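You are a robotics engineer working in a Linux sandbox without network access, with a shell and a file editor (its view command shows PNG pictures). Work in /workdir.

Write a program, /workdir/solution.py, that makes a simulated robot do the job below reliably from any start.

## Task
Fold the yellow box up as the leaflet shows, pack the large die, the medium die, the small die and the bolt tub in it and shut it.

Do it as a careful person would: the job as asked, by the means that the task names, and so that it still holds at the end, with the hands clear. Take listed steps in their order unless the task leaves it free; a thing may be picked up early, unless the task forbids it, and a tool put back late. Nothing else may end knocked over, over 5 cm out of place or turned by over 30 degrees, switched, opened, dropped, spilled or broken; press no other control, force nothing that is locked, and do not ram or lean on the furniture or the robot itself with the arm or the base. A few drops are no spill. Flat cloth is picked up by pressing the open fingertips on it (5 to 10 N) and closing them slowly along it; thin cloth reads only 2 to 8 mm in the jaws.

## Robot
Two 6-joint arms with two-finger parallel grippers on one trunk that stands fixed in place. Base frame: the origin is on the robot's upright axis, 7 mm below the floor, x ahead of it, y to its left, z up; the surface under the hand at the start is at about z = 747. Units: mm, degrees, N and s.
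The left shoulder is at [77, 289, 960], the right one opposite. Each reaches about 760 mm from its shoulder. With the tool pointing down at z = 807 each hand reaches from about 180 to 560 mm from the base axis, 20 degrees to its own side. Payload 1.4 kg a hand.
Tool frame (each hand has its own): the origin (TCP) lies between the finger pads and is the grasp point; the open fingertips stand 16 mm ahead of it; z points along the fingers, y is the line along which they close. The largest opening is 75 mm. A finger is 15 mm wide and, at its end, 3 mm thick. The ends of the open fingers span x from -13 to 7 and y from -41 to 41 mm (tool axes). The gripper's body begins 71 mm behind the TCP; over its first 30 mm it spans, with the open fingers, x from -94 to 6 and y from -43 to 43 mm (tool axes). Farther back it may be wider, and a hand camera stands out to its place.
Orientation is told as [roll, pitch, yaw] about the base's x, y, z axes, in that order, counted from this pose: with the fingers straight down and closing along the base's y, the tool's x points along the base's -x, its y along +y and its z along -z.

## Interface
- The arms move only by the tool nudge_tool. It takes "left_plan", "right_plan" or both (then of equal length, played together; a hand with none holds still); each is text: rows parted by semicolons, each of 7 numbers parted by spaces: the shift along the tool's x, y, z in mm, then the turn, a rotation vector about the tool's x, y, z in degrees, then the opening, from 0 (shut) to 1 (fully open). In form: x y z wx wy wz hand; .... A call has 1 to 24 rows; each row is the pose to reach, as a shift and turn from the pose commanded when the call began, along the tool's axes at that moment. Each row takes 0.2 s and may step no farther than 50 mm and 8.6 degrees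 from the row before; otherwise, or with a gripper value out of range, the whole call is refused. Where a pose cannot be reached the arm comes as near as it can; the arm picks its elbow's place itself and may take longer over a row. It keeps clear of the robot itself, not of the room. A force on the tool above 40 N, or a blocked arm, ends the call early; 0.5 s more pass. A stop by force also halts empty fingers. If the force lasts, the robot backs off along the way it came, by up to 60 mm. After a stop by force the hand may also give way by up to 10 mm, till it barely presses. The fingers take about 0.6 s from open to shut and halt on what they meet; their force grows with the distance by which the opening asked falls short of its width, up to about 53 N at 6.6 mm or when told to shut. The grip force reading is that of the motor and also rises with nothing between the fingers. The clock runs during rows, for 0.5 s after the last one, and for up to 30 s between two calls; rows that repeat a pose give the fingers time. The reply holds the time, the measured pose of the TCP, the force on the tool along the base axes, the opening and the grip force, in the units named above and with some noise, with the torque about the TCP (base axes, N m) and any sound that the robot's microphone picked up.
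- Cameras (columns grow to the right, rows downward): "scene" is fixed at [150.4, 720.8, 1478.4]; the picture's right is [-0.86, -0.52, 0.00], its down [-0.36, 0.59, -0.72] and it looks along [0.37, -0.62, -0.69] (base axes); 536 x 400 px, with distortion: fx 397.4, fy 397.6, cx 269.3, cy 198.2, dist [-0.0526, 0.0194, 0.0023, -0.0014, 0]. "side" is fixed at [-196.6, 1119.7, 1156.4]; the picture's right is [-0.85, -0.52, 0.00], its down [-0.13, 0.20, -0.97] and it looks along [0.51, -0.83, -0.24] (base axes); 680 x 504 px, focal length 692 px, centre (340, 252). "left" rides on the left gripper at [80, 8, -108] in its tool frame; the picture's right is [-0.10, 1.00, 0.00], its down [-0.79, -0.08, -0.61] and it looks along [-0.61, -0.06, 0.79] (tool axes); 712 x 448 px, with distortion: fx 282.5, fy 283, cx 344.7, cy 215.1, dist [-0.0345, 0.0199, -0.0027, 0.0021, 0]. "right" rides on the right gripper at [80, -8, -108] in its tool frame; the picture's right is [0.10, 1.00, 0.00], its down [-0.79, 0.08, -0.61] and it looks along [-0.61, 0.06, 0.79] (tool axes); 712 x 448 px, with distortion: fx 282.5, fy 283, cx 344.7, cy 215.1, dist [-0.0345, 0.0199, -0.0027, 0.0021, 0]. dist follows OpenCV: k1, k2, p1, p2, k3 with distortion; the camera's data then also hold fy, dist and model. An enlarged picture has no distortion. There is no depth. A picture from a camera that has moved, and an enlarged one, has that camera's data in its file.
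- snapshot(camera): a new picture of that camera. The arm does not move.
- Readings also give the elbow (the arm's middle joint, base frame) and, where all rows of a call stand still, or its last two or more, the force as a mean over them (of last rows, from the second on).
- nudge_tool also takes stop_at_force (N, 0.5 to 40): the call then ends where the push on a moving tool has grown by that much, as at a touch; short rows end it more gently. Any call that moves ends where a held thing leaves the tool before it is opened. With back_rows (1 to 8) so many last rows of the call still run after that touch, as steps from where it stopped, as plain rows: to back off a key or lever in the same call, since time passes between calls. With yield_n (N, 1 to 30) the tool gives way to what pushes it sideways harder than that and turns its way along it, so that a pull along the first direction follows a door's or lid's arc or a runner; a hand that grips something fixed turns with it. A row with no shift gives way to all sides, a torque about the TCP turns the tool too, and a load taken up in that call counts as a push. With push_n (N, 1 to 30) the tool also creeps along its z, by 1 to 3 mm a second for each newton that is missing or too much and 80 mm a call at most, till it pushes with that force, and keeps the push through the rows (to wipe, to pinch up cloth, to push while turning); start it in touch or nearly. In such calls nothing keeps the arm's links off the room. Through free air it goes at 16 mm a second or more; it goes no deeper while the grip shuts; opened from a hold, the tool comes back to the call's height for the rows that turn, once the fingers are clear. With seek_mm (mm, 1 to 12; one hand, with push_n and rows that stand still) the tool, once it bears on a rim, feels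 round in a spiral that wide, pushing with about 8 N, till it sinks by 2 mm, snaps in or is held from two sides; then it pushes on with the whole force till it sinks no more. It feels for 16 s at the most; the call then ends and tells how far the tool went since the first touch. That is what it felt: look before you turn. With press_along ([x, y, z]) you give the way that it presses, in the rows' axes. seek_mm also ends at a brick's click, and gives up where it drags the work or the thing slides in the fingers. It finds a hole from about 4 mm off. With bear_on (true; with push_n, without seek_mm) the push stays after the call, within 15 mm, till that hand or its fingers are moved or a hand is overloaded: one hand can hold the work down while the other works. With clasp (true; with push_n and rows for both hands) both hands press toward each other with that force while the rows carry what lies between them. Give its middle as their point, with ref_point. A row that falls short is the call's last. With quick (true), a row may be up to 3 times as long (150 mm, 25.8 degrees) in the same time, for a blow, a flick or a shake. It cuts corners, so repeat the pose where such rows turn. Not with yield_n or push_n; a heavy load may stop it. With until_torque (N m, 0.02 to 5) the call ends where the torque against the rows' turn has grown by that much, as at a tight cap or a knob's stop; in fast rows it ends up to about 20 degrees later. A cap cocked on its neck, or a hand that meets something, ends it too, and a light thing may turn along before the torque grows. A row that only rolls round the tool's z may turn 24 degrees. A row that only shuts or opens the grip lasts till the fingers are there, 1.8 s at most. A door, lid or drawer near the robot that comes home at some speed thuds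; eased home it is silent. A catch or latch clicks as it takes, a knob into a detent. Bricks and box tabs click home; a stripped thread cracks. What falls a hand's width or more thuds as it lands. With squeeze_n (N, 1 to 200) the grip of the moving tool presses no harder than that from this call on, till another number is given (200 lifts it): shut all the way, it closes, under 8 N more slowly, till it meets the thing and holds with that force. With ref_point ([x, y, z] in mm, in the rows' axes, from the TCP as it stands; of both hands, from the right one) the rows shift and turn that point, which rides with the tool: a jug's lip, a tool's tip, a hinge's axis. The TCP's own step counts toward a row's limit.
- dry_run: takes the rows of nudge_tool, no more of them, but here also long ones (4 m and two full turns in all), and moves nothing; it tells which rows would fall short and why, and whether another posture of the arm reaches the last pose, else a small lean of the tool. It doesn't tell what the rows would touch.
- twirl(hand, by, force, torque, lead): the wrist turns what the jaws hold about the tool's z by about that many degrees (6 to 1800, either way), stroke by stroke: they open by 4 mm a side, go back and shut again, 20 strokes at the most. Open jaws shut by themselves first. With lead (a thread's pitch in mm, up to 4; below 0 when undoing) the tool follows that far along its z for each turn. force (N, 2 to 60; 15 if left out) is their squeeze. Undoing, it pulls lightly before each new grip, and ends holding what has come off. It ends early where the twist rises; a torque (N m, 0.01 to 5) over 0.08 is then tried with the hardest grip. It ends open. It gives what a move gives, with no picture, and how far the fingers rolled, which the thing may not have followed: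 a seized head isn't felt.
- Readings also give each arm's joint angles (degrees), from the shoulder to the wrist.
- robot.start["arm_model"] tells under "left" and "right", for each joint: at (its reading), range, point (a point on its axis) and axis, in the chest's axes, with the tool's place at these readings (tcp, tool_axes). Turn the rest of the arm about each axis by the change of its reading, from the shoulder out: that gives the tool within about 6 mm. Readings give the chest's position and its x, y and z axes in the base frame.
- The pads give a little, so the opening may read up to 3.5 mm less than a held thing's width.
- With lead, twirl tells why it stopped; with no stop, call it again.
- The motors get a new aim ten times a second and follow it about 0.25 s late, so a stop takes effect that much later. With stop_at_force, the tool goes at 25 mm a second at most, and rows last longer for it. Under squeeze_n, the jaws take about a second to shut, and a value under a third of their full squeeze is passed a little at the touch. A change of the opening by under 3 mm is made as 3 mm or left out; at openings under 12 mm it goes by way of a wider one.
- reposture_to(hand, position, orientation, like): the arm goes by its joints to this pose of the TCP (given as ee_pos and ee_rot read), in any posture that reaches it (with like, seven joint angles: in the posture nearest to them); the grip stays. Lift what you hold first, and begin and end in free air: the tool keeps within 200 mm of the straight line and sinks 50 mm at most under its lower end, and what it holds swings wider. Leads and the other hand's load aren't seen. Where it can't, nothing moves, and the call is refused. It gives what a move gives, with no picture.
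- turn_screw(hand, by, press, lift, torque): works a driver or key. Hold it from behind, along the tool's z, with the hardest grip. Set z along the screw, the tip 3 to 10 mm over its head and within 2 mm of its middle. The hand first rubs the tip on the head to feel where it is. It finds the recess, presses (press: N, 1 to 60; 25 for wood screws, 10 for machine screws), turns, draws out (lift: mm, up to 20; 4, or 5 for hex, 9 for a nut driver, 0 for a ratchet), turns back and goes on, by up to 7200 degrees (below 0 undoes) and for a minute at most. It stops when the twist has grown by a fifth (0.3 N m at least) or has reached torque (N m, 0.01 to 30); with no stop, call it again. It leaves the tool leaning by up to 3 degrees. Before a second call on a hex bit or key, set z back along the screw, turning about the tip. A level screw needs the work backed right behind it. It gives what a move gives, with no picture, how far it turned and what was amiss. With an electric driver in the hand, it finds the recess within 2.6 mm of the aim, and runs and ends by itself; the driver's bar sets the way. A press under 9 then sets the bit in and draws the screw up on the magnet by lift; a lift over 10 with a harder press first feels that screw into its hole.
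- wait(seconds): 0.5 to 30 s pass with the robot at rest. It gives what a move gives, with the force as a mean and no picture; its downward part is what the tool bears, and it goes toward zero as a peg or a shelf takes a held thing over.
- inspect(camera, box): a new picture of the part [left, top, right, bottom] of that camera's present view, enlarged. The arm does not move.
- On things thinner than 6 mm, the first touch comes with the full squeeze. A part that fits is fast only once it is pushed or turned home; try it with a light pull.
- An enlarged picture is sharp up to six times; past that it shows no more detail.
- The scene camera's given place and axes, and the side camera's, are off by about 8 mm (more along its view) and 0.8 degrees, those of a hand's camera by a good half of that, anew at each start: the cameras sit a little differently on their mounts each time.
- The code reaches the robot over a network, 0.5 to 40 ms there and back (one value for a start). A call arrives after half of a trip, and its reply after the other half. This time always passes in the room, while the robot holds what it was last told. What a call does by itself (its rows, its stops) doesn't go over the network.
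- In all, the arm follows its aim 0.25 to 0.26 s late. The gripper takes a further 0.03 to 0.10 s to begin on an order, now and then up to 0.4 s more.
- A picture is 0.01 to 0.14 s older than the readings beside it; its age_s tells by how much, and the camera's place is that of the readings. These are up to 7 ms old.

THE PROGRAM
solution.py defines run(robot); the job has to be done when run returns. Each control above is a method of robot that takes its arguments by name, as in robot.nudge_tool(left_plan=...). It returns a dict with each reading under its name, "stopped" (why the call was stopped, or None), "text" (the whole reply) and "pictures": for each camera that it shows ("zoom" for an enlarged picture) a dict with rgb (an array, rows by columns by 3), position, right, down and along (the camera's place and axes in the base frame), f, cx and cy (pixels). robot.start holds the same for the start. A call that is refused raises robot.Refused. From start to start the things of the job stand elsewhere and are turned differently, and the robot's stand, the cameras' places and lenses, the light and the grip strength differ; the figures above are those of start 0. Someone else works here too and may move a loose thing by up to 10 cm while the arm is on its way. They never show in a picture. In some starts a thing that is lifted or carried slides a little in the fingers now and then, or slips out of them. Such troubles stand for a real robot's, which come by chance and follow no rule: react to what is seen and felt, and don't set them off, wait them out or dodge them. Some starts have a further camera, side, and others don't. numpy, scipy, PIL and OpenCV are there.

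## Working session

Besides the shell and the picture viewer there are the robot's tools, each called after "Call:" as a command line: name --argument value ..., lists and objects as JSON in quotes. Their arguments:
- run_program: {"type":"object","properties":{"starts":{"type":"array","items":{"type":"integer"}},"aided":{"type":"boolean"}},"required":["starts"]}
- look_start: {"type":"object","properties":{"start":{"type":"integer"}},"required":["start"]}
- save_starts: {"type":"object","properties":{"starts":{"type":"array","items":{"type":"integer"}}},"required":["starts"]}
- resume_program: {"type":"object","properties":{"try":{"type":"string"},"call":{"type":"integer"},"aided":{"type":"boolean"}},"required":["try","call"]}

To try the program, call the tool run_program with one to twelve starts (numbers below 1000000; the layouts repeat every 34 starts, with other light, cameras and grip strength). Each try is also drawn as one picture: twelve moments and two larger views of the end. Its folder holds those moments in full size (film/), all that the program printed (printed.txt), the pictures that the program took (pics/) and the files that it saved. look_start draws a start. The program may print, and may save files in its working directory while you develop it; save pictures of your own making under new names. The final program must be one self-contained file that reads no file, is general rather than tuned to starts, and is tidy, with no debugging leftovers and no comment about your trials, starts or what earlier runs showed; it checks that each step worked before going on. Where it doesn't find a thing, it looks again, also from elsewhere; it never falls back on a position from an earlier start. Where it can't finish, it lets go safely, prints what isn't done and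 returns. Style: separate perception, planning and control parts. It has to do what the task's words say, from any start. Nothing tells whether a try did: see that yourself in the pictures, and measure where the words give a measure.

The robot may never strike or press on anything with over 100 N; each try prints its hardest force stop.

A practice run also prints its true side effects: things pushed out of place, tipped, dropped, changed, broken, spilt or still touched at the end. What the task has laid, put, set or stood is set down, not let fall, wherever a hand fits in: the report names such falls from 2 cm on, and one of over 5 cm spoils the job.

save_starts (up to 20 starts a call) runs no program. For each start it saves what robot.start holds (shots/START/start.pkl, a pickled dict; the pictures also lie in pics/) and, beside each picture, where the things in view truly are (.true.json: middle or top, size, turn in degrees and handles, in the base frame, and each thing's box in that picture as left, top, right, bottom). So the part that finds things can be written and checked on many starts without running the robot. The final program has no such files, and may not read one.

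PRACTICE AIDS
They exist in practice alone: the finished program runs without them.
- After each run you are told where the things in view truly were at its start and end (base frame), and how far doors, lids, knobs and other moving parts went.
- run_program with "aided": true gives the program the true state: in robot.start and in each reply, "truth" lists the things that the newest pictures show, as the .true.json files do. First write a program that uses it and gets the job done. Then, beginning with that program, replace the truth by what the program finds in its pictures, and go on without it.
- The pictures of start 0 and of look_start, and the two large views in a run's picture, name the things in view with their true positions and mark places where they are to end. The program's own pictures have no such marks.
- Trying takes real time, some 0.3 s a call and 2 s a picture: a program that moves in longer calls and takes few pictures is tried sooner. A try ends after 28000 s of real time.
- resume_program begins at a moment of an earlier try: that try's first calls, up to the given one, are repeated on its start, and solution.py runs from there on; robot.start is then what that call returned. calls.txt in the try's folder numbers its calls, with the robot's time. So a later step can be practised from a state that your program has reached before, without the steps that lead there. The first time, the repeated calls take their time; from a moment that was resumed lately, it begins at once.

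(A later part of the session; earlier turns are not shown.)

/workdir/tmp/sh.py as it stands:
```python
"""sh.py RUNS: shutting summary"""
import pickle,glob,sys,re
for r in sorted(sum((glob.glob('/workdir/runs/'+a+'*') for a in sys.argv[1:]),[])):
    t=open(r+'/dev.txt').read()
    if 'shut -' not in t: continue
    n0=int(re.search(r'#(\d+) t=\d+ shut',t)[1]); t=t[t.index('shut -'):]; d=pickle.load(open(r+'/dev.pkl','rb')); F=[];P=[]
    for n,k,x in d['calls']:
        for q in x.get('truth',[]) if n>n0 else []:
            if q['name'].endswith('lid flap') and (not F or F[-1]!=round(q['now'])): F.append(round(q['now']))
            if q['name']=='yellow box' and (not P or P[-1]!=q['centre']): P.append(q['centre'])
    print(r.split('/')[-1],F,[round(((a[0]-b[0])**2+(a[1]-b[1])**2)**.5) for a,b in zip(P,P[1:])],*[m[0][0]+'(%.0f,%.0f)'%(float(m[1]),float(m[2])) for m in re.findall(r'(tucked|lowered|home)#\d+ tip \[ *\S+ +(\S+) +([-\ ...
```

Call:
run_program --starts '[102,104,106,107,108,109,110,111,112,147]' --aided true

```text
start 102: the program ran to its end; ended at 82 s after 71 calls; force stops 0; side effects: none; picture: runs/148_start102/film.png
truly, at the start (base frame, mm): yellow box middle [498.0, 178.0, 748.0], turned 2.0 degrees; large die middle [520.0, -139.0, 763.0], turned 152.0 degrees; yellow box inside top [498.0, 179.0, 750.0], turned 2.0 degrees; medium die middle [669.0, -88.0, 762.0], turned -169.0 degrees; small die middle [420.0, -52.0, 761.0], turned -62.0 degrees; bolt tub middle [431.0, -197.0, 762.0], turned 60.0 degrees; yellow box left side middle [388.0, 175.0, 748.0], turned to 0.0 degrees (shut 90.0, open 0.0); yellow box left back ear middle [385.0, 270.0, 748.0], turned to 0.0 degrees (shut 90.0, open 0.0);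 yellow box left front ear middle [391.0, 77.0, 748.0], turned to -0.0 degrees (shut 90.0, open 0.0); yellow box back wall middle [496.0, 273.0, 748.0], turned to -0.0 degrees (shut 90.0, open 0.0); yellow box left lid wing middle [393.0, 364.0, 748.0], turned to 0.0 degrees (shut 90.0, open 0.0); yellow box front wall middle [501.0, 82.0, 748.0], turned to -0.0 degrees (shut 90.0, open 0.0); yellow box wall top middle [502.0, 55.0, 748.0], turned to -0.0 degrees (shut 90.0, open 0.0); yellow box lid middle [493.0, 364.0, 748.0], turned to -0.0 degrees (shut 90.0, open 0.0); yellow box inner wall middle [503.0, 28.0, 748.0], turned to 0.0 degrees (shut 90.0, open 0.0); yellow box right side middle [609.0, 181.0, 748.0], turned to 0.0 degrees (shut 90.0, open 0.0)
truly, at the end (base frame, mm): yellow box middle [498.0, 178.0, 748.0], turned 2.0 degrees; large die middle [520.0, -139.0, 763.0], turned 152.0 degrees; yellow box inside top [498.0, 179.0, 750.0], turned 2.0 degrees; medium die middle [669.0, -88.0, 762.0], turned -169.0 degrees; small die middle [420.0, -52.0, 761.0], turned -62.0 degrees; bolt tub middle [431.0, -197.0, 762.0], turned 60.0 degrees; yellow box left lid wing middle [393.0, 364.0, 748.0], turned to 0.0 degrees (shut 90.0, open 0.0); yellow box left back ear middle [385.0, 270.0, 748.0], turned to 0.0 degrees (shut 90.0, open 0.0); yellow box lid middle [493.0, 364.0, 748.0], turned to -0.0 degrees (shut 90.0, open 0.0); yellow box lid flap middle [491.0, 450.0, 748.0], turned to 0.0 degrees (shut 90.0, open 0.0); yellow box left side middle [388.0, 175.0, 748.0], turned to 0.0 degrees (shut 90.0, open 0.0); yellow box back wall middle [496.0, 273.0, 748.0], turned to -0.0 degrees (shut 90.0, open 0.0); yellow box left front ear middle [391.0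, 77.0, 748.0], turned to -0.0 degrees (shut 90.0, open 0.0); yellow box right lid wing middle [593.0, 370.0, 748.0], turned to 0.0 degrees (shut 90.0, open 0.0); caddy middle [454.0, 693.0, 760.0], turned -83.0 degrees; yellow box right back ear middle [606.0, 276.0, 748.0], turned to 0.0 degrees (shut 90.0, open 0.0)
truly, parts that move: yellow box left side turns from 90 (shut) to 0 (open) degrees: 0 at the start, 0 to 0 on the way, 0 at the end; yellow box left back ear turns from 90 (shut) to 0 (open) degrees: 0 at the start, 0 to 0 on the way, 0 at the end; yellow box left front ear turns from 90 (shut) to 0 (open) degrees: -0 at the start, -0 to -0 on the way, -0 at the end; yellow box back wall turns from 90 (shut) to 0 (open) degrees: -0 at the start, -0 to -0 on the way, -0 at the end; yellow box left lid wing turns from 90 (shut) to 0 (open) degrees: 0 at the start, 0 to 0 on the way, 0 at the end; yellow box front wall turns from 90 (shut) to 0 (open) degrees: -0 at the start, -0 to -0 on the way, -0 at the end; yellow box wall top turns from 90 (shut) to 0 (open) degrees: -0 at the start, -0 to -0 on the way, -0 at the end; yellow box lid turns from 90 (shut) to 0 (open) degrees: -0 at the start, -0 to -0 on the way, -0 at the end
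Not done: the left hand's camera does not find the flat box

start 104: the program ran to its end; ended at 1581 s after 753 calls; force stops 0; side effects: none; picture: runs/148_start104/film.png
truly, at the start (base frame, mm): yellow box middle [434.0, 75.0, 737.0], turned -38.0 degrees; large die middle [303.0, -249.0, 752.0], turned 79.0 degrees; yellow box inside top [435.0, 76.0, 738.0], turned -38.0 degrees; medium die middle [459.0, -245.0, 750.0], turned -93.0 degrees; small die middle [369.0, -311.0, 749.0], turned -131.0 degrees; bolt tub middle [288.0, -319.0, 751.0], turned -86.0 degrees; yellow box left front ear middle [287.0, 66.0, 737.0], turned to -0.0 degrees (shut 90.0, open 0.0); yellow box left side middle [347.0, 143.0, 737.0], turned to 0.0 degrees (shut 90.0, open 0.0); yellow box wall top middle [358.0, -22.0, 737.0], turned to -0.0 degrees (shut 90.0, open 0.0); yellow box front wall middle [375.0, 0.0, 737.0], turned to -0.0 degrees (shut 90.0, open 0.0); yellow box inner wall middle [342.0, -43.0, 737.0], turned to 0.0 degrees (shut 90.0, open 0.0); yellow box left back ear middle [406.0, 218.0, 737.0], turned to 0.0 degrees (shut 90.0, open 0.0); yellow box right front ear middle [461.0, -70.0, 737.0], turned to -0.0 degrees (shut 90.0, open 0.0); yellow box back wall middle [493.0, 150.0, 737.0], turned to -0.0 degrees (shut 90.0, open 0.0); yellow box right side middle [521.0, 7.0, 737.0], turned to 0.0 degrees (shut 90.0, open 0.0); yellow box left lid wing middle [472.0, 286.0, 737.0], turned to 0.0 degrees (shut 90.0, open 0.0)
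truly, at the end (base frame, mm): yellow box middle [439.0, 1.0, 737.0], turned 20.0 degrees; large die middle [393.0, 9.0, 755.0], turned -1.0 degrees; yellow box inside top [438.0, 2.0, 738.0], turned 20.0 degrees; medium die middle [477.0, -10.0, 753.0], turned 46.0 degrees; small die middle [460.0, 28.0, 752.0], turned -51.0 degrees; bolt tub middle [422.0, -30.0, 754.0], turned 14.0 degrees; caddy middle [529.0, 553.0, 748.0], turned -97.0 degrees; yellow box left front ear middle [408.0, -83.0, 761.0], turned to 89.6 degrees (shut 90.0, open 0.0); yellow box back wall middle [414.0, 69.0, 761.0], turned to 87.6 degrees (shut 90.0, open 0.0); yellow box left back ear middle [360.0, 45.0, 761.0], turned to 89.7 degrees (shut 90.0, open 0.0); yellow box right back ear middle [472.0, 85.0, 761.0], turned to 89.7 degrees (shut 90.0, open 0.0); yellow box left side middle [357.0, -29.0, 761.0], turned to 89.7 degrees (shut 90.0, open 0.0); yellow box wall top middle [462.0, -64.0, 785.0], turned to 90.6 degrees (shut 90.0, open 0.0); yellow box left lid wing middle [362.0, -22.0, 765.0], turned to 95.2 degrees (shut 90.0, open 0.0); yellow box front wall middle [463.0, -67.0, 761.0], turned to 89.4 degrees (shut 90.0, open 0.0); yellow box inner wall middle [461.0, -60.0, 761.0], turned to 88.5 degrees (shut 90.0, open 0.0)
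truly, parts that move: yellow box left front ear turns from 90 (shut) to 0 (open) degrees: -0 at the start, -24.7 to 163.3 on the way, 89.6 at the end; yellow box left side turns from 90 (shut) to 0 (open) degrees: 0 at the start, 0 to 146 on the way, 89.7 at the end; yellow box wall top turns from 90 (shut) to 0 (open) degrees: -0 at the start, -0.3 to 96.9 on the way, 90.6 at the end; yellow box front wall turns from 90 (shut) to 0 (open) degrees: -0 at the start, -6.5 to 90.5 on the way, 89.4 at the end; yellow box inner wall turns from 90 (shut) to 0 (open) degrees: 0 at the start, -2.7 to 102.2 on the way, 88.5 at the end; yellow box left back ear turns from 90 (shut) to 0 (open) degrees: 0 at the start, -24.7 to 164.4 on the way, 89.7 at the end; yellow box right front ear turns from 90 (shut) to 0 (open) degrees: -0 at the start, -29.5 to 157.1 on the way, 89.6 at the end; yellow box back wall turns from 90 (shut) to 0 (open) degrees: -0 at the start, -5.4 to 90.6 on the way, 87.6 at the end
The box is folded, packed and shut.

start 106: the program ran to its end; ended at 1642 s after 820 calls; force stops 0; side effects: none; picture: runs/148_start106/film.png
truly, at the start (base frame, mm): yellow box middle [429.0, 81.0, 745.0], turned 18.0 degrees; large die middle [612.0, -105.0, 760.0], turned 111.0 degrees; yellow box inside top [428.0, 82.0, 747.0], turned 18.0 degrees; medium die middle [350.0, -98.0, 759.0], turned 103.0 degrees; small die middle [351.0, -180.0, 758.0], turned -103.0 degrees; bolt tub middle [507.0, -184.0, 759.0], turned -66.0 degrees; yellow box left back ear middle [294.0, 137.0, 745.0], turned to 0.0 degrees (shut 90.0, open 0.0); yellow box left side middle [324.0, 46.0, 745.0], turned to -0.0 degrees (shut 90.0, open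 0.0); yellow box back wall middle [399.0, 172.0, 745.0], turned to -0.0 degrees (shut 90.0, open 0.0); yellow box left front ear middle [354.0, -46.0, 745.0], turned to -0.0 degrees (shut 90.0, open 0.0); yellow box left lid wing middle [275.0, 230.0, 745.0], turned to 0.0 degrees (shut 90.0, open 0.0); yellow box lid middle [371.0, 258.0, 745.0], turned to 0.0 degrees (shut 90.0, open 0.0); yellow box inner wall middle [476.0, -62.0, 745.0], turned to -0.0 degrees (shut 90.0, open 0.0); yellow box wall top middle [467.0, -36.0, 745.0], turned to -0.0 degrees (shut 90.0, open 0.0); yellow box front wall middle [459.0, -10.0, 745.0], turned to -0.0 degrees (shut 90.0, open 0.0); yellow box right back ear middle [504.0, 206.0, 745.0], turned to 0.0 degrees (shut 90.0, open 0.0)
truly, at the end (base frame, mm): yellow box middle [418.0, 40.0, 745.0], turned 19.0 degrees; large die middle [440.0, 77.0, 763.0], turned 161.0 degrees; yellow box inside top [417.0, 42.0, 747.0], turned 19.0 degrees; medium die middle [370.0, 56.0, 762.0], turned -159.0 degrees; small die middle [390.0, 5.0, 761.0], turned 5.0 degrees; bolt tub middle [460.0, 28.0, 762.0], turned 33.0 degrees; caddy middle [431.0, 670.0, 757.0], turned -89.0 degrees; yellow box right back ear middle [453.0, 123.0, 769.0], turned to 90.8 degrees (shut 90.0, open 0.0); yellow box back wall middle [395.0, 109.0, 770.0], turned to 87.9 degrees (shut 90.0, open 0.0); yellow box left back ear middle [340.0, 85.0, 769.0], turned to 92.6 degrees (shut 90.0, open 0.0); die box leaflet middle [715.0, 238.0, 877.0], turned -92.0 degrees; yellow box right lid wing middle [492.0, 70.0, 772.0], turned to 96.6 degrees (shut 90.0, open 0.0); yellow box lid middle [416.0, 47.0, 790.0], turned to 94.9 degrees (shut 90.0, open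 0.0); yellow box right side middle [500.0, 68.0, 770.0], turned to 89.7 degrees (shut 90.0, open 0.0)
truly, parts that move: yellow box left back ear turns from 90 (shut) to 0 (open) degrees: 0 at the start, -23.7 to 165.2 on the way, 92.6 at the end; yellow box left side turns from 90 (shut) to 0 (open) degrees: -0 at the start, -0 to 147 on the way, 89.8 at the end; yellow box back wall turns from 90 (shut) to 0 (open) degrees: -0 at the start, -1 to 90.7 on the way, 87.9 at the end; yellow box left front ear turns from 90 (shut) to 0 (open) degrees: -0 at the start, -23.6 to 163.4 on the way, 89.6 at the end; yellow box left lid wing turns from 90 (shut) to 0 (open) degrees: 0 at the start, 0 to 161.4 on the way, 94.7 at the end; yellow box lid turns from 90 (shut) to 0 (open) degrees: 0 at the start, -0.6 to 95.2 on the way, 94.9 at the end; yellow box inner wall turns from 90 (shut) to 0 (open) degrees: -0 at the start, -1.8 to 106.2 on the way, 87.5 at the end; yellow box wall top turns from 90 (shut) to 0 (open) degrees: -0 at the start, -0.3 to 97.8 on the way, 91.6 at the end
The box is folded, packed and shut.

start 107: the program ran to its end; ended at 1722 s after 851 calls; force stops 0; side effects: none; picture: runs/148_start107/film.png
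truly, at the start (base frame, mm): yellow box middle [435.0, 94.0, 736.0], turned -28.0 degrees; large die middle [593.0, -89.0, 751.0], turned 166.0 degrees; yellow box inside top [436.0, 96.0, 737.0], turned -28.0 degrees; medium die middle [335.0, -105.0, 749.0], turned -46.0 degrees; small die middle [478.0, -168.0, 748.0], turned -178.0 degrees; bolt tub middle [626.0, -168.0, 750.0], turned 85.0 degrees; yellow box left front ear middle [292.0, 59.0, 736.0], turned to -0.0 degrees (shut 90.0, open 0.0); yellow box left side middle [337.0, 146.0, 736.0], turned to 0.0 degrees (shut 90.0, open 0.0); yellow box front wall middle [391.0, 9.0, 736.0], turned to -0.0 degrees (shut 90.0, open 0.0); yellow box wall top middle [378.0, -15.0, 736.0], turned to -0.0 degrees (shut 90.0, open 0.0); yellow box inner wall middle [366.0, -39.0, 736.0], turned to 0.0 degrees (shut 90.0, open 0.0); yellow box left back ear middle [382.0, 230.0, 736.0], turned to 0.0 degrees (shut 90.0, open 0.0); yellow box back wall middle [480.0, 179.0, 736.0], turned to -0.0 degrees (shut 90.0, open 0.0); yellow box right front ear middle [488.0, -43.0, 736.0], turned to -0.0 degrees (shut 90.0, open 0.0); yellow box right side middle [533.0, 43.0, 736.0], turned to 0.0 degrees (shut 90.0, open 0.0); yellow box left lid wing middle [435.0, 308.0, 736.0], turned to 0.0 degrees (shut 90.0, open 0.0)
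truly, at the end (base frame, mm): yellow box middle [395.0, 21.0, 736.0], turned 0.0 degrees; large die middle [427.0, 48.0, 754.0], turned -174.0 degrees; yellow box inside top [395.0, 23.0, 737.0], turned 0.0 degrees; medium die middle [357.0, 46.0, 752.0], turned 15.0 degrees; small die middle [431.0, -5.0, 751.0], turned -88.0 degrees; bolt tub middle [356.0, -7.0, 753.0], turned 176.0 degrees; yellow box left back ear middle [335.0, 89.0, 760.0], turned to 90.1 degrees (shut 90.0, open 0.0); yellow box back wall middle [395.0, 93.0, 760.0], turned to 87.7 degrees (shut 90.0, open 0.0); yellow box left front ear middle [338.0, -48.0, 760.0], turned to 89.6 degrees (shut 90.0, open 0.0); yellow box wall top middle [395.0, -48.0, 784.0], turned to 91.5 degrees (shut 90.0, open 0.0); yellow box front wall middle [395.0, -51.0, 760.0], turned to 89.4 degrees (shut 90.0, open 0.0); yellow box inner wall middle [395.0, -44.0, 760.0], turned to 87.6 degrees (shut 90.0, open 0.0); yellow box left lid wing middle [315.0, 25.0, 762.0], turned to 95.1 degrees (shut 90.0, open 0.0); yellow box lid flap middle [395.0, -39.0, 758.0], turned to 84.7 degrees (shut 90.0, open 0.0); yellow box right back ear middle [455.0, 90.0, 760.0], turned to 89.4 degrees (shut 90.0, open 0.0); yellow box left side middle [309.0, 20.0, 760.0], turned to 89.7 degrees (shut 90.0, open 0.0)
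truly, parts that move: yellow box left front ear turns from 90 (shut) to 0 (open) degrees: -0 at the start, -11.8 to 163 on the way, 89.6 at the end; yellow box left side turns from 90 (shut) to 0 (open) degrees: 0 at the start, 0 to 140 on the way, 89.7 at the end; yellow box front wall turns from 90 (shut) to 0 (open) degrees: -0 at the start, -2.4 to 90.5 on the way, 89.4 at the end; yellow box wall top turns from 90 (shut) to 0 (open) degrees: -0 at the start, -0.3 to 96.3 on the way, 91.5 at the end; yellow box inner wall turns from 90 (shut) to 0 (open) degrees: 0 at the start, -1.7 to 99.2 on the way, 87.6 at the end; yellow box left back ear turns from 90 (shut) to 0 (open) degrees: 0 at the start, -11.8 to 164.3 on the way, 90.1 at the end; yellow box back wall turns from 90 (shut) to 0 (open) degrees: -0 at the start, -2.1 to 90.6 on the way, 87.7 at the end; yellow box right front ear turns from 90 (shut) to 0 (open) degrees: -0 at the start, -13.2 to 156.1 on the way, 89.6 at the end
The box is folded, packed and shut.

start 108: the program ran to its end; ended at 1503 s after 722 calls; force stops 0; side effects: none; picture: runs/148_start108/film.png
truly, at the start (base frame, mm): yellow box middle [364.0, 117.0, 736.0], turned 26.0 degrees; large die middle [669.0, 3.0, 751.0], turned 122.0 degrees; yellow box inside top [363.0, 118.0, 737.0], turned 26.0 degrees; medium die middle [488.0, -173.0, 749.0], turned 60.0 degrees; small die middle [444.0, -103.0, 748.0], turned 62.0 degrees; bolt tub middle [593.0, -31.0, 750.0], turned 22.0 degrees; yellow box back wall middle [321.0, 203.0, 736.0], turned to -0.0 degrees (shut 90.0, open 0.0); yellow box right back ear middle [421.0, 251.0, 736.0], turned to 0.0 degrees (shut 90.0, open 0.0);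 yellow box lid middle [281.0, 284.0, 736.0], turned to 0.0 degrees (shut 90.0, open 0.0); yellow box right side middle [463.0, 166.0, 736.0], turned to 0.0 degrees (shut 90.0, open 0.0); yellow box right lid wing middle [370.0, 331.0, 736.0], turned to 0.0 degrees (shut 90.0, open 0.0); yellow box left back ear middle [223.0, 154.0, 736.0], turned to 0.0 degrees (shut 90.0, open 0.0); die box leaflet middle [548.0, 330.0, 867.0], turned -62.0 degrees; yellow box left side middle [264.0, 68.0, 736.0], turned to 0.0 degrees (shut 90.0, open 0.0); yellow box left lid wing middle [190.0, 242.0, 736.0], turned to 0.0 degrees (shut 90.0, open 0.0); yellow box left front ear middle [308.0, -19.0, 736.0], turned to -0.0 degrees (shut 90.0, open 0.0)
truly, at the end (base frame, mm): yellow box middle [448.0, 20.0, 736.0], turned 20.0 degrees; large die middle [472.0, 54.0, 754.0], turned -168.0 degrees; yellow box inside top [448.0, 21.0, 737.0], turned 20.0 degrees; medium die middle [401.0, 33.0, 752.0], turned 1.0 degrees; small die middle [416.0, -12.0, 751.0], turned -107.0 degrees; bolt tub middle [485.0, 9.0, 753.0], turned 101.0 degrees; caddy middle [57.0, 533.0, 747.0], turned -51.0 degrees; die box leaflet middle [548.0, 330.0, 867.0], turned -62.0 degrees; yellow box left back ear middle [369.0, 63.0, 760.0], turned to 90.7 degrees (shut 90.0, open 0.0); yellow box back wall middle [424.0, 88.0, 760.0], turned to 87.6 degrees (shut 90.0, open 0.0); caddy leaflet middle [227.0, 787.0, 867.0], turned -51.0 degrees; yellow box right back ear middle [481.0, 103.0, 759.0], turned to 91.4 degrees (shut 90.0, open 0.0); yellow box left front ear middle [417.0, -64.0, 760.0], turned to 89.6 degrees (shut 90.0, open 0.0); yellow box left side middle [367.0, -10.0, 760.0],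 turned to 89.7 degrees (shut 90.0, open 0.0); yellow box wall top middle [471.0, -45.0, 784.0], turned to 91.4 degrees (shut 90.0, open 0.0); yellow box lid middle [446.0, 26.0, 781.0], turned to 94.7 degrees (shut 90.0, open 0.0)
truly, parts that move: yellow box back wall turns from 90 (shut) to 0 (open) degrees: -0 at the start, -2.6 to 90.6 on the way, 87.6 at the end; yellow box right back ear turns from 90 (shut) to 0 (open) degrees: 0 at the start, -22.6 to 165.1 on the way, 91.4 at the end; yellow box lid turns from 90 (shut) to 0 (open) degrees: 0 at the start, 0 to 94.7 on the way, 94.7 at the end; yellow box right side turns from 90 (shut) to 0 (open) degrees: 0 at the start, 0 to 146.3 on the way, 91.5 at the end; yellow box right lid wing turns from 90 (shut) to 0 (open) degrees: 0 at the start, -0.1 to 161.8 on the way, 94.4 at the end; yellow box left back ear turns from 90 (shut) to 0 (open) degrees: 0 at the start, -21.5 to 165 on the way, 90.7 at the end; yellow box left side turns from 90 (shut) to 0 (open) degrees: 0 at the start, 0 to 146.1 on the way, 89.7 at the end; yellow box left lid wing turns from 90 (shut) to 0 (open) degrees: 0 at the start, 0 to 165.3 on the way, 94.8 at the end
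The box is folded, packed and shut.

start 109: the program ran to its end; ended at 1499 s after 749 calls; force stops 0; side effects: none; picture: runs/148_start109/film.png
truly, at the start (base frame, mm): yellow box middle [483.0, 167.0, 750.0], turned 19.0 degrees; large die middle [570.0, -85.0, 765.0], turned 109.0 degrees; yellow box inside top [483.0, 169.0, 751.0], turned 19.0 degrees; medium die middle [538.0, -234.0, 763.0], turned 4.0 degrees; small die middle [447.0, -81.0, 762.0], turned 117.0 degrees; bolt tub middle [356.0, -157.0, 764.0], turned 23.0 degrees; yellow box left side middle [379.0, 132.0, 750.0], turned to 0.0 degrees (shut 90.0, open 0.0); yellow box left back ear middle [348.0, 222.0, 750.0], turned to 0.0 degrees (shut 90.0, open 0.0); yellow box left front ear middle [410.0, 40.0, 750.0], turned to -0.0 degrees (shut 90.0, open 0.0); yellow box left lid wing middle [328.0, 315.0, 750.0], turned to 0.0 degrees (shut 90.0, open 0.0); yellow box back wall middle [453.0, 258.0, 750.0], turned to -0.0 degrees (shut 90.0, open 0.0); yellow box front wall middle [514.0, 76.0, 750.0], turned to -0.0 degrees (shut 90.0, open 0.0); yellow box wall top middle [523.0, 51.0, 750.0], turned to -0.0 degrees (shut 90.0, open 0.0); yellow box lid middle [424.0, 344.0, 750.0], turned to -0.0 degrees (shut 90.0, open 0.0); yellow box inner wall middle [531.0, 25.0, 750.0], turned to 0.0 degrees (shut 90.0, open 0.0); yellow box right side middle [588.0, 203.0, 750.0], turned to 0.0 degrees (shut 90.0, open 0.0)
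truly, at the end (base frame, mm): yellow box middle [374.0, 29.0, 750.0], turned 8.0 degrees; large die middle [334.0, 49.0, 768.0], turned 150.0 degrees; yellow box inside top [374.0, 31.0, 751.0], turned 8.0 degrees; medium die middle [410.0, 15.0, 766.0], turned 35.0 degrees; small die middle [340.0, 4.0, 765.0], turned -74.0 degrees; bolt tub middle [405.0, 58.0, 767.0], turned 113.0 degrees; yellow box left back ear middle [306.0, 88.0, 774.0], turned to 90.8 degrees (shut 90.0, open 0.0); yellow box back wall middle [364.0, 101.0, 774.0], turned to 87.7 degrees (shut 90.0, open 0.0); yellow box right back ear middle [424.0, 105.0, 774.0], turned to 91.1 degrees (shut 90.0, open 0.0); yellow box left front ear middle [327.0, -46.0, 774.0], turned to 89.6 degrees (shut 90.0, open 0.0); yellow box wall top middle [384.0, -38.0, 798.0], turned to 91.2 degrees (shut 90.0, open 0.0); yellow box front wall middle [384.0, -42.0, 774.0], turned to 89.4 degrees (shut 90.0, open 0.0); yellow box lid middle [373.0, 36.0, 795.0], turned to 94.8 degrees (shut 90.0, open 0.0); yellow box inner wall middle [383.0, -35.0, 774.0], turned to 88.0 degrees (shut 90.0, open 0.0); yellow box left lid wing middle [294.0, 23.0, 777.0], turned to 96.7 degrees (shut 90.0, open 0.0); yellow box lid flap middle [383.0, -30.0, 773.0], turned to 84.8 degrees (shut 90.0, open 0.0)
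truly, parts that move: yellow box left side turns from 90 (shut) to 0 (open) degrees: 0 at the start, 0 to 143 on the way, 89.8 at the end; yellow box left back ear turns from 90 (shut) to 0 (open) degrees: 0 at the start, -18.5 to 164.9 on the way, 90.8 at the end; yellow box left front ear turns from 90 (shut) to 0 (open) degrees: -0 at the start, -18.5 to 162.5 on the way, 89.6 at the end; yellow box left lid wing turns from 90 (shut) to 0 (open) degrees: 0 at the start, 0 to 163.9 on the way, 96.7 at the end; yellow box back wall turns from 90 (shut) to 0 (open) degrees: -0 at the start, -1.2 to 90.7 on the way, 87.7 at the end; yellow box front wall turns from 90 (shut) to 0 (open) degrees: -0 at the start, -9.6 to 90.9 on the way, 89.4 at the end; yellow box wall top turns from 90 (shut) to 0 (open) degrees: -0 at the start, -0.2 to 96.9 on the way, 91.2 at the end; yellow box lid turns from 90 (shut) to 0 (open) degrees: -0 at the start, -0.6 to 95 on the way, 94.8 at the end
The box is folded, packed and shut.

start 110: the program ran to its end; ended at 1334 s after 656 calls; force stops 0; side effects: none; picture: runs/148_start110/film.png
truly, at the start (base frame, mm): yellow box middle [466.0, 101.0, 732.0], turned 26.0 degrees; large die middle [678.0, -170.0, 747.0], turned -24.0 degrees; yellow box inside top [465.0, 103.0, 733.0], turned 26.0 degrees; medium die middle [441.0, -220.0, 745.0], turned 43.0 degrees; small die middle [528.0, -248.0, 744.0], turned 37.0 degrees; bolt tub middle [569.0, -174.0, 746.0], turned -102.0 degrees; yellow box left side middle [366.0, 52.0, 732.0], turned to 0.0 degrees (shut 90.0, open 0.0); yellow box left back ear middle [324.0, 138.0, 732.0], turned to 0.0 degrees (shut 90.0, open 0.0); yellow box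 left front ear middle [409.0, -35.0, 732.0], turned to -0.0 degrees (shut 90.0, open 0.0); yellow box left lid wing middle [292.0, 227.0, 732.0], turned to 0.0 degrees (shut 90.0, open 0.0); yellow box back wall middle [423.0, 187.0, 732.0], turned to -0.0 degrees (shut 90.0, open 0.0); yellow box front wall middle [508.0, 15.0, 732.0], turned to -0.0 degrees (shut 90.0, open 0.0); yellow box inner wall middle [532.0, -34.0, 732.0], turned to -0.0 degrees (shut 90.0, open 0.0); yellow box wall top middle [520.0, -9.0, 732.0], turned to -0.0 degrees (shut 90.0, open 0.0); yellow box lid middle [383.0, 268.0, 732.0], turned to -0.0 degrees (shut 90.0, open 0.0); yellow box right side middle [565.0, 150.0, 732.0], turned to -0.0 degrees (shut 90.0, open 0.0)
truly, at the end (base frame, mm): yellow box middle [405.0, -87.0, 732.0], turned -6.0 degrees; large die middle [439.0, -67.0, 750.0], turned 26.0 degrees; yellow box inside top [405.0, -85.0, 733.0], turned -6.0 degrees; medium die middle [370.0, -55.0, 748.0], turned 83.0 degrees; small die middle [437.0, -116.0, 747.0], turned 125.0 degrees; bolt tub middle [363.0, -110.0, 749.0], turned -12.0 degrees; caddy middle [528.0, 608.0, 743.0], turned -90.0 degrees; yellow box left front ear middle [341.0, -149.0, 756.0], turned to 89.6 degrees (shut 90.0, open 0.0); yellow box wall top middle [398.0, -155.0, 780.0], turned to 90.8 degrees (shut 90.0, open 0.0); yellow box front wall middle [397.0, -158.0, 756.0], turned to 89.4 degrees (shut 90.0, open 0.0); yellow box inner wall middle [398.0, -151.0, 756.0], turned to 88.4 degrees (shut 90.0, open 0.0); yellow box lid flap middle [399.0, -146.0, 755.0], turned to 85.0 degrees (shut 90.0, open 0.0); yellow box right front ear middle [455.0, -161.0, 756.0], turned to 89.6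 degrees (shut 90.0, open 0.0); yellow box left side middle [319.0, -77.0, 756.0], turned to 89.7 degrees (shut 90.0, open 0.0); yellow box left lid wing middle [326.0, -73.0, 759.0], turned to 95.7 degrees (shut 90.0, open 0.0); yellow box lid middle [406.0, -80.0, 777.0], turned to 94.6 degrees (shut 90.0, open 0.0)
truly, parts that move: yellow box left side turns from 90 (shut) to 0 (open) degrees: 0 at the start, 0 to 145.9 on the way, 89.7 at the end; yellow box left back ear turns from 90 (shut) to 0 (open) degrees: 0 at the start, -22.2 to 165.8 on the way, 90 at the end; yellow box left front ear turns from 90 (shut) to 0 (open) degrees: -0 at the start, -22.1 to 163.4 on the way, 89.6 at the end; yellow box left lid wing turns from 90 (shut) to 0 (open) degrees: 0 at the start, 0 to 164.3 on the way, 95.7 at the end; yellow box back wall turns from 90 (shut) to 0 (open) degrees: -0 at the start, -4.9 to 90.7 on the way, 87.6 at the end; yellow box front wall turns from 90 (shut) to 0 (open) degrees: -0 at the start, -6.5 to 91.4 on the way, 89.4 at the end; yellow box inner wall turns from 90 (shut) to 0 (open) degrees: -0 at the start, -0 to 105.5 on the way, 88.4 at the end; yellow box wall top turns from 90 (shut) to 0 (open) degrees: -0 at the start, -0.3 to 97.8 on the way, 90.8 at the end
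The box is folded, packed and shut.

start 111: the program ran to its end; ended at 2002 s after 903 calls; force stops 0; side effects: none; picture: runs/148_start111/film.png
truly, at the start (base frame, mm): yellow box middle [479.0, 133.0, 732.0], turned -6.0 degrees; large die middle [534.0, -87.0, 747.0], turned 179.0 degrees; yellow box inside top [479.0, 134.0, 733.0], turned -6.0 degrees; medium die middle [631.0, -113.0, 745.0], turned -131.0 degrees; small die middle [438.0, -178.0, 744.0], turned 42.0 degrees; bolt tub middle [515.0, -175.0, 746.0], turned -110.0 degrees; yellow box left side middle [368.0, 144.0, 732.0], turned to -0.0 degrees (shut 90.0, open 0.0); yellow box left front ear middle [359.0, 47.0, 732.0], turned to -0.0 degrees (shut 90.0, open 0.0); yellow box left back ear middle [378.0, 238.0, 732.0], turned to 0.0 degrees (shut 90.0, open 0.0); yellow box front wall middle [469.0, 37.0, 732.0], turned to -0.0 degrees (shut 90.0, open 0.0); yellow box wall top middle [466.0, 10.0, 732.0], turned to -0.0 degrees (shut 90.0, open 0.0); yellow box back wall middle [488.0, 228.0, 732.0], turned to -0.0 degrees (shut 90.0, open 0.0); yellow box inner wall middle [464.0, -17.0, 732.0], turned to 0.0 degrees (shut 90.0, open 0.0); yellow box left lid wing middle [398.0, 331.0, 732.0], turned to 0.0 degrees (shut 90.0, open 0.0); yellow box lid middle [497.0, 318.0, 732.0], turned to -0.0 degrees (shut 90.0, open 0.0); yellow box right side middle [589.0, 122.0, 732.0], turned to 0.0 degrees (shut 90.0, open 0.0)
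truly, at the end (base frame, mm): yellow box middle [420.0, 23.0, 732.0], turned -1.0 degrees; large die middle [380.0, 53.0, 750.0], turned -1.0 degrees; yellow box inside top [420.0, 25.0, 733.0], turned -1.0 degrees; medium die middle [452.0, 48.0, 748.0], turned -109.0 degrees; small die middle [455.0, -2.0, 747.0], turned 133.0 degrees; bolt tub middle [382.0, -4.0, 749.0], turned -100.0 degrees; yellow box left back ear middle [361.0, 93.0, 756.0], turned to 89.4 degrees (shut 90.0, open 0.0); yellow box back wall middle [421.0, 96.0, 756.0], turned to 87.5 degrees (shut 90.0, open 0.0); yellow box left front ear middle [362.0, -44.0, 756.0], turned to 89.6 degrees (shut 90.0, open 0.0); yellow box left lid wing middle [340.0, 29.0, 761.0], turned to 95.8 degrees (shut 90.0, open 0.0); yellow box wall top middle [419.0, -45.0, 780.0], turned to 90.7 degrees (shut 90.0, open 0.0); yellow box left side middle [333.0, 24.0, 756.0], turned to 89.7 degrees (shut 90.0, open 0.0); yellow box front wall middle [419.0, -48.0, 756.0], turned to 89.4 degrees (shut 90.0, open 0.0); yellow box right back ear middle [480.0, 91.0, 756.0], turned to 89.4 degrees (shut 90.0, open 0.0); yellow box inner wall middle [419.0, -41.0, 756.0], turned to 88.5 degrees (shut 90.0, open 0.0); yellow box lid flap middle [419.0, -37.0, 758.0], turned to 86.1 degrees (shut 90.0, open 0.0)
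truly, parts that move: yellow box left side turns from 90 (shut) to 0 (open) degrees: -0 at the start, -0 to 142.8 on the way, 89.7 at the end; yellow box left front ear turns from 90 (shut) to 0 (open) degrees: -0 at the start, -17.2 to 162.9 on the way, 89.6 at the end; yellow box left back ear turns from 90 (shut) to 0 (open) degrees: 0 at the start, -17.2 to 163.8 on the way, 89.4 at the end; yellow box front wall turns from 90 (shut) to 0 (open) degrees: -0 at the start, -2.1 to 90.6 on the way, 89.4 at the end; yellow box wall top turns from 90 (shut) to 0 (open) degrees: -0 at the start, -0.3 to 94.2 on the way, 90.7 at the end; yellow box back wall turns from 90 (shut) to 0 (open) degrees: -0 at the start, -6.7 to 90.6 on the way, 87.5 at the end; yellow box inner wall turns from 90 (shut) to 0 (open) degrees: 0 at the start, 0 to 102.2 on the way, 88.5 at the end; yellow box left lid wing turns from 90 (shut) to 0 (open) degrees: 0 at the start, 0 to 162.9 on the way, 95.8 at the end
Trying again: something is in the left hand's way
The box is folded, packed and shut.

start 112: the program ran to its end; ended at 131 s after 95 calls; force stops 0; side effects: none; picture: runs/148_start112/film.png
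truly, at the start (base frame, mm): yellow box middle [433.0, 79.0, 733.0], turned 8.0 degrees; large die middle [606.0, -165.0, 748.0], turned -45.0 degrees; yellow box inside top [433.0, 81.0, 734.0], turned 8.0 degrees; medium die middle [403.0, -212.0, 746.0], turned 47.0 degrees; small die middle [490.0, -215.0, 745.0], turned 85.0 degrees; bolt tub middle [366.0, -135.0, 747.0], turned 47.0 degrees; yellow box left side middle [324.0, 64.0, 733.0], turned to 0.0 degrees (shut 90.0, open 0.0); yellow box left back ear middle [311.0, 159.0, 733.0], turned to 0.0 degrees (shut 90.0, open 0.0); yellow box back wall middle [420.0, 174.0, 733.0], turned to -0.0 degrees (shut 90.0, open 0.0); yellow box left front ear middle [337.0, -32.0, 733.0], turned to -0.0 degrees (shut 90.0, open 0.0); yellow box left lid wing middle [309.0, 253.0, 733.0], turned to 0.0 degrees (shut 90.0, open 0.0); yellow box front wall middle [446.0, -15.0, 733.0], turned to -0.0 degrees (shut 90.0, open 0.0); yellow box lid middle [408.0, 264.0, 733.0], turned to -0.0 degrees (shut 90.0, open 0.0); yellow box wall top middle [450.0, -43.0, 733.0], turned to -0.0 degrees (shut 90.0, open 0.0); yellow box inner wall middle [454.0, -69.0, 733.0], turned to 0.0 degrees (shut 90.0, open 0.0); yellow box right side middle [543.0, 94.0, 733.0], turned to 0.0 degrees (shut 90.0, open 0.0)
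truly, at the end (base frame, mm): yellow box middle [433.0, 79.0, 733.0], turned 8.0 degrees; large die middle [606.0, -165.0, 748.0], turned -45.0 degrees; yellow box inside top [433.0, 81.0, 734.0], turned 8.0 degrees; medium die middle [403.0, -212.0, 746.0], turned 47.0 degrees; small die middle [490.0, -215.0, 745.0], turned 85.0 degrees; bolt tub middle [366.0, -135.0, 747.0], turned 47.0 degrees; yellow box left lid wing middle [309.0, 253.0, 733.0], turned to 0.0 degrees (shut 90.0, open 0.0); yellow box lid flap middle [396.0, 349.0, 733.0], turned to 0.0 degrees (shut 90.0, open 0.0); yellow box lid middle [408.0, 264.0, 733.0], turned to -0.0 degrees (shut 90.0, open 0.0); yellow box left back ear middle [311.0, 159.0, 733.0], turned to 0.0 degrees (shut 90.0, open 0.0); yellow box back wall middle [420.0, 174.0, 733.0], turned to -0.0 degrees (shut 90.0, open 0.0); yellow box right lid wing middle [507.0, 281.0, 733.0], turned to 0.0 degrees (shut 90.0, open 0.0); caddy middle [451.0, 637.0, 744.0], turned -90.0 degrees; yellow box left side middle [324.0, 64.0, 733.0], turned to 0.0 degrees (shut 90.0, open 0.0); yellow box right back ear middle [530.0, 189.0, 733.0], turned to 0.0 degrees (shut 90.0, open 0.0)
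truly, parts that move: yellow box left side turns from 90 (shut) to 0 (open) degrees: 0 at the start, 0 to 0 on the way, 0 at the end; yellow box left back ear turns from 90 (shut) to 0 (open) degrees: 0 at the start, 0 to 0 on the way, 0 at the end; yellow box back wall turns from 90 (shut) to 0 (open) degrees: -0 at the start, -0 to -0 on the way, -0 at the end; yellow box left front ear turns from 90 (shut) to 0 (open) degrees: -0 at the start, -0 to -0 on the way, -0 at the end; yellow box left lid wing turns from 90 (shut) to 0 (open) degrees: 0 at the start, 0 to 0 on the way, 0 at the end; yellow box front wall turns from 90 (shut) to 0 (open) degrees: -0 at the start, -0 to -0 on the way, -0 at the end; yellow box lid turns from 90 (shut) to 0 (open) degrees: -0 at the start, -0 to -0 on the way, -0 at the end; yellow box wall top turns from 90 (shut) to 0 (open) degrees: -0 at the start, -0 to -0 on the way, -0 at the end
Not done: the right hand's camera does not find the flat box

start 147: the program ran to its end; ended at 1760 s after 859 calls; force stops 0; side effects: none; picture: runs/148_start147/film.png
truly, at the start (base frame, mm): yellow box middle [326.0, 104.0, 744.0], turned 50.0 degrees; large die middle [511.0, -81.0, 759.0], turned 87.0 degrees; yellow box inside top [325.0, 105.0, 746.0], turned 50.0 degrees; medium die middle [616.0, -60.0, 758.0], turned -134.0 degrees; small die middle [412.0, -118.0, 757.0], turned 33.0 degrees; bolt tub middle [475.0, -171.0, 758.0], turned -154.0 degrees; yellow box back wall middle [252.0, 165.0, 744.0], turned to -0.0 degrees (shut 90.0, open 0.0); yellow box left front ear middle [331.0, -43.0, 744.0], turned to -0.0 degrees (shut 90.0, open 0.0); yellow box right side middle [396.0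, 189.0, 744.0], turned to 0.0 degrees (shut 90.0, open 0.0); yellow box right back ear middle [323.0, 250.0, 744.0], turned to 0.0 degrees (shut 90.0, open 0.0); yellow box left side middle [256.0, 19.0, 744.0], turned to 0.0 degrees (shut 90.0, open 0.0); yellow box front wall middle [400.0, 43.0, 744.0], turned to -0.0 degrees (shut 90.0, open 0.0); yellow box left back ear middle [182.0, 80.0, 744.0], turned to 0.0 degrees (shut 90.0, open 0.0); yellow box wall top middle [421.0, 26.0, 744.0], turned to -0.0 degrees (shut 90.0, open 0.0); yellow box lid middle [182.0, 223.0, 744.0], turned to -0.0 degrees (shut 90.0, open 0.0); yellow box right front ear middle [472.0, 127.0, 744.0], turned to -0.0 degrees (shut 90.0, open 0.0)
truly, at the end (base frame, mm): yellow box middle [331.0, 0.0, 744.0], turned 20.0 degrees; large die middle [285.0, 13.0, 762.0], turned 117.0 degrees; yellow box inside top [330.0, 2.0, 746.0], turned 20.0 degrees; medium die middle [354.0, 33.0, 761.0], turned -84.0 degrees; small die middle [372.0, -9.0, 760.0], turned 113.0 degrees; bolt tub middle [303.0, -34.0, 761.0], turned -44.0 degrees; caddy middle [5.0, 512.0, 756.0], turned -52.0 degrees; die box leaflet middle [544.0, 253.0, 875.0], turned -43.0 degrees; yellow box left front ear middle [302.0, -84.0, 768.0], turned to 89.6 degrees (shut 90.0, open 0.0); yellow box back wall middle [306.0, 68.0, 768.0], turned to 87.6 degrees (shut 90.0, open 0.0); yellow box right back ear middle [363.0, 85.0, 768.0], turned to 89.9 degrees (shut 90.0, open 0.0); yellow box wall top middle [355.0, -64.0, 792.0], turned to 90.9 degrees (shut 90.0, open 0.0); caddy leaflet middle [179.0, 764.0, 875.0], turned -52.0 degrees; yellow box front wall middle [356.0, -67.0, 768.0], turned to 89.4 degrees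 (shut 90.0, open 0.0); yellow box left back ear middle [252.0, 43.0, 768.0], turned to 90.3 degrees (shut 90.0, open 0.0); yellow box inner wall middle [354.0, -61.0, 769.0], turned to 88.2 degrees (shut 90.0, open 0.0)
truly, parts that move: yellow box back wall turns from 90 (shut) to 0 (open) degrees: -0 at the start, -1.9 to 90.7 on the way, 87.6 at the end; yellow box left front ear turns from 90 (shut) to 0 (open) degrees: -0 at the start, -26.6 to 162.8 on the way, 89.6 at the end; yellow box right side turns from 90 (shut) to 0 (open) degrees: 0 at the start, 0 to 144.5 on the way, 90.3 at the end; yellow box right back ear turns from 90 (shut) to 0 (open) degrees: 0 at the start, -20.1 to 164.3 on the way, 89.9 at the end; yellow box left side turns from 90 (shut) to 0 (open) degrees: 0 at the start, 0 to 148.2 on the way, 91.3 at the end; yellow box front wall turns from 90 (shut) to 0 (open) degrees: -0 at the start, -7.2 to 92.4 on the way, 89.4 at the end; yellow box left back ear turns from 90 (shut) to 0 (open) degrees: 0 at the start, -26.8 to 166.1 on the way, 90.3 at the end; yellow box wall top turns from 90 (shut) to 0 (open) degrees: -0 at the start, -0.1 to 97.3 on the way, 90.9 at the end
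The box is folded, packed and shut.
```

```bash
cd /workdir; python tmp/sh.py 148; for r in runs/148*; do echo -n "${r#runs/} "; grep "rolling#" $r/dev.txt | sed 's/.*tip \[ *[-0-9.]* *\([-0-9.]*\) *\([-0-9.]*\) *\].*op \([0-9]*\).*/(\1,\2|\3)/' | tr '\n' ' '; grep "lifted#" $r/dev.txt | sed 's/.*op/op/' | tr '\n' ' '; echo; done
```

```text
148_start104 [56, 110, 88, 85, 88, 85] [1] t(-49,64) l(-4,53) h(-16,44) OK
148_start106 [52, 94, 84, 88, 85] [8] t(-50,65) l(-2,50) h(-11,48) OK
148_start107 [50, 110, 101, 86, 88, 85] [1] t(-50,66) l(-3,60) h(-13,47) OK
148_start108 [53, 114, 102, 87, 88, 85] [] t(-48,66) l(-3,58) h(-15,45) OK
148_start109 [51, 113, 108, 84, 88, 85] [1, 1] t(-51,59) l(-2,60) h(-12,48) OK
148_start110 [58, 114, 102, 86, 88, 85] [1] t(-50,64) l(-3,61) h(-15,48) OK
148_start111 [57, 114, 102, 85, 88, 86] [3, 1] t(-49,61) l(-6,61) h(-12,47) OK
148_start147 [53, 114, 105, 86, 88, 85] [1] t(-49,65) l(-5,61) h(-17,48) OK
148_start102 
148_start104 (-76.5,19.9|38) op 2.4 inner=88 back=52 flap=40 
148_start106 (-71.1,42.6|39) (-75.6,4.6|56) op 2.5 inner=88 lid=11 flap=35 
148_start107 (-73.4,47.2|41) (-75.8,41.6|48) (-78.5,7.5|54) op 2.5 inner=88 lid=11 flap=34 
148_start108 (-69.8,12.2|37) op 2.4 inner=88 lid=11 flap=37 fw=95 
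148_start109 (-73.8,9.8|38) op 2.5 inner=88 back=55 lid=11 flap=32 nw=98 
148_start110 (-74.1,17.5|38) op 2.5 back=50 lid=11 flap=38 
148_start111 (-76.3,45.4|36) (-80.6,16.2|43) op 2.2 lid=10 flap=34 
148_start112 
148_start147 (-70.3,45.5|45) (-71.3,4.6|47) op=92 inner=87 lid=11 flap=37 
```

```bash
cd /workdir && cat runs/148_start102/dev.txt | head -60; echo ------; cat runs/148_start112/dev.txt | head -80; wc -l src/*.py
```

```text
PRINT #66 Not done: the left hand's camera does not find the flat box
END #71 t=82 wall 94
------
mount left True [ 0.9 -5.6  1.8]
mount right False [0. 0. 0.]
mount right False [0. 0. 0.]
mount right False [0. 0. 0.]
PRINT #89 Not done: the right hand's camera does not find the flat box
END #95 t=131 wall 139
   222 src/bench.py
   127 src/blank.py
    57 src/calib.py
    66 src/cam.py
   212 src/ctl.py
   297 src/folding.py
    98 src/items.py
   183 src/job.py
   176 src/kin.py
   128 src/packing.py
    53 src/percept.py
   122 src/plan.py
    86 src/shape.py
    77 src/table.py
   187 src/track.py
   408 src/ways.py
  2499 total
```

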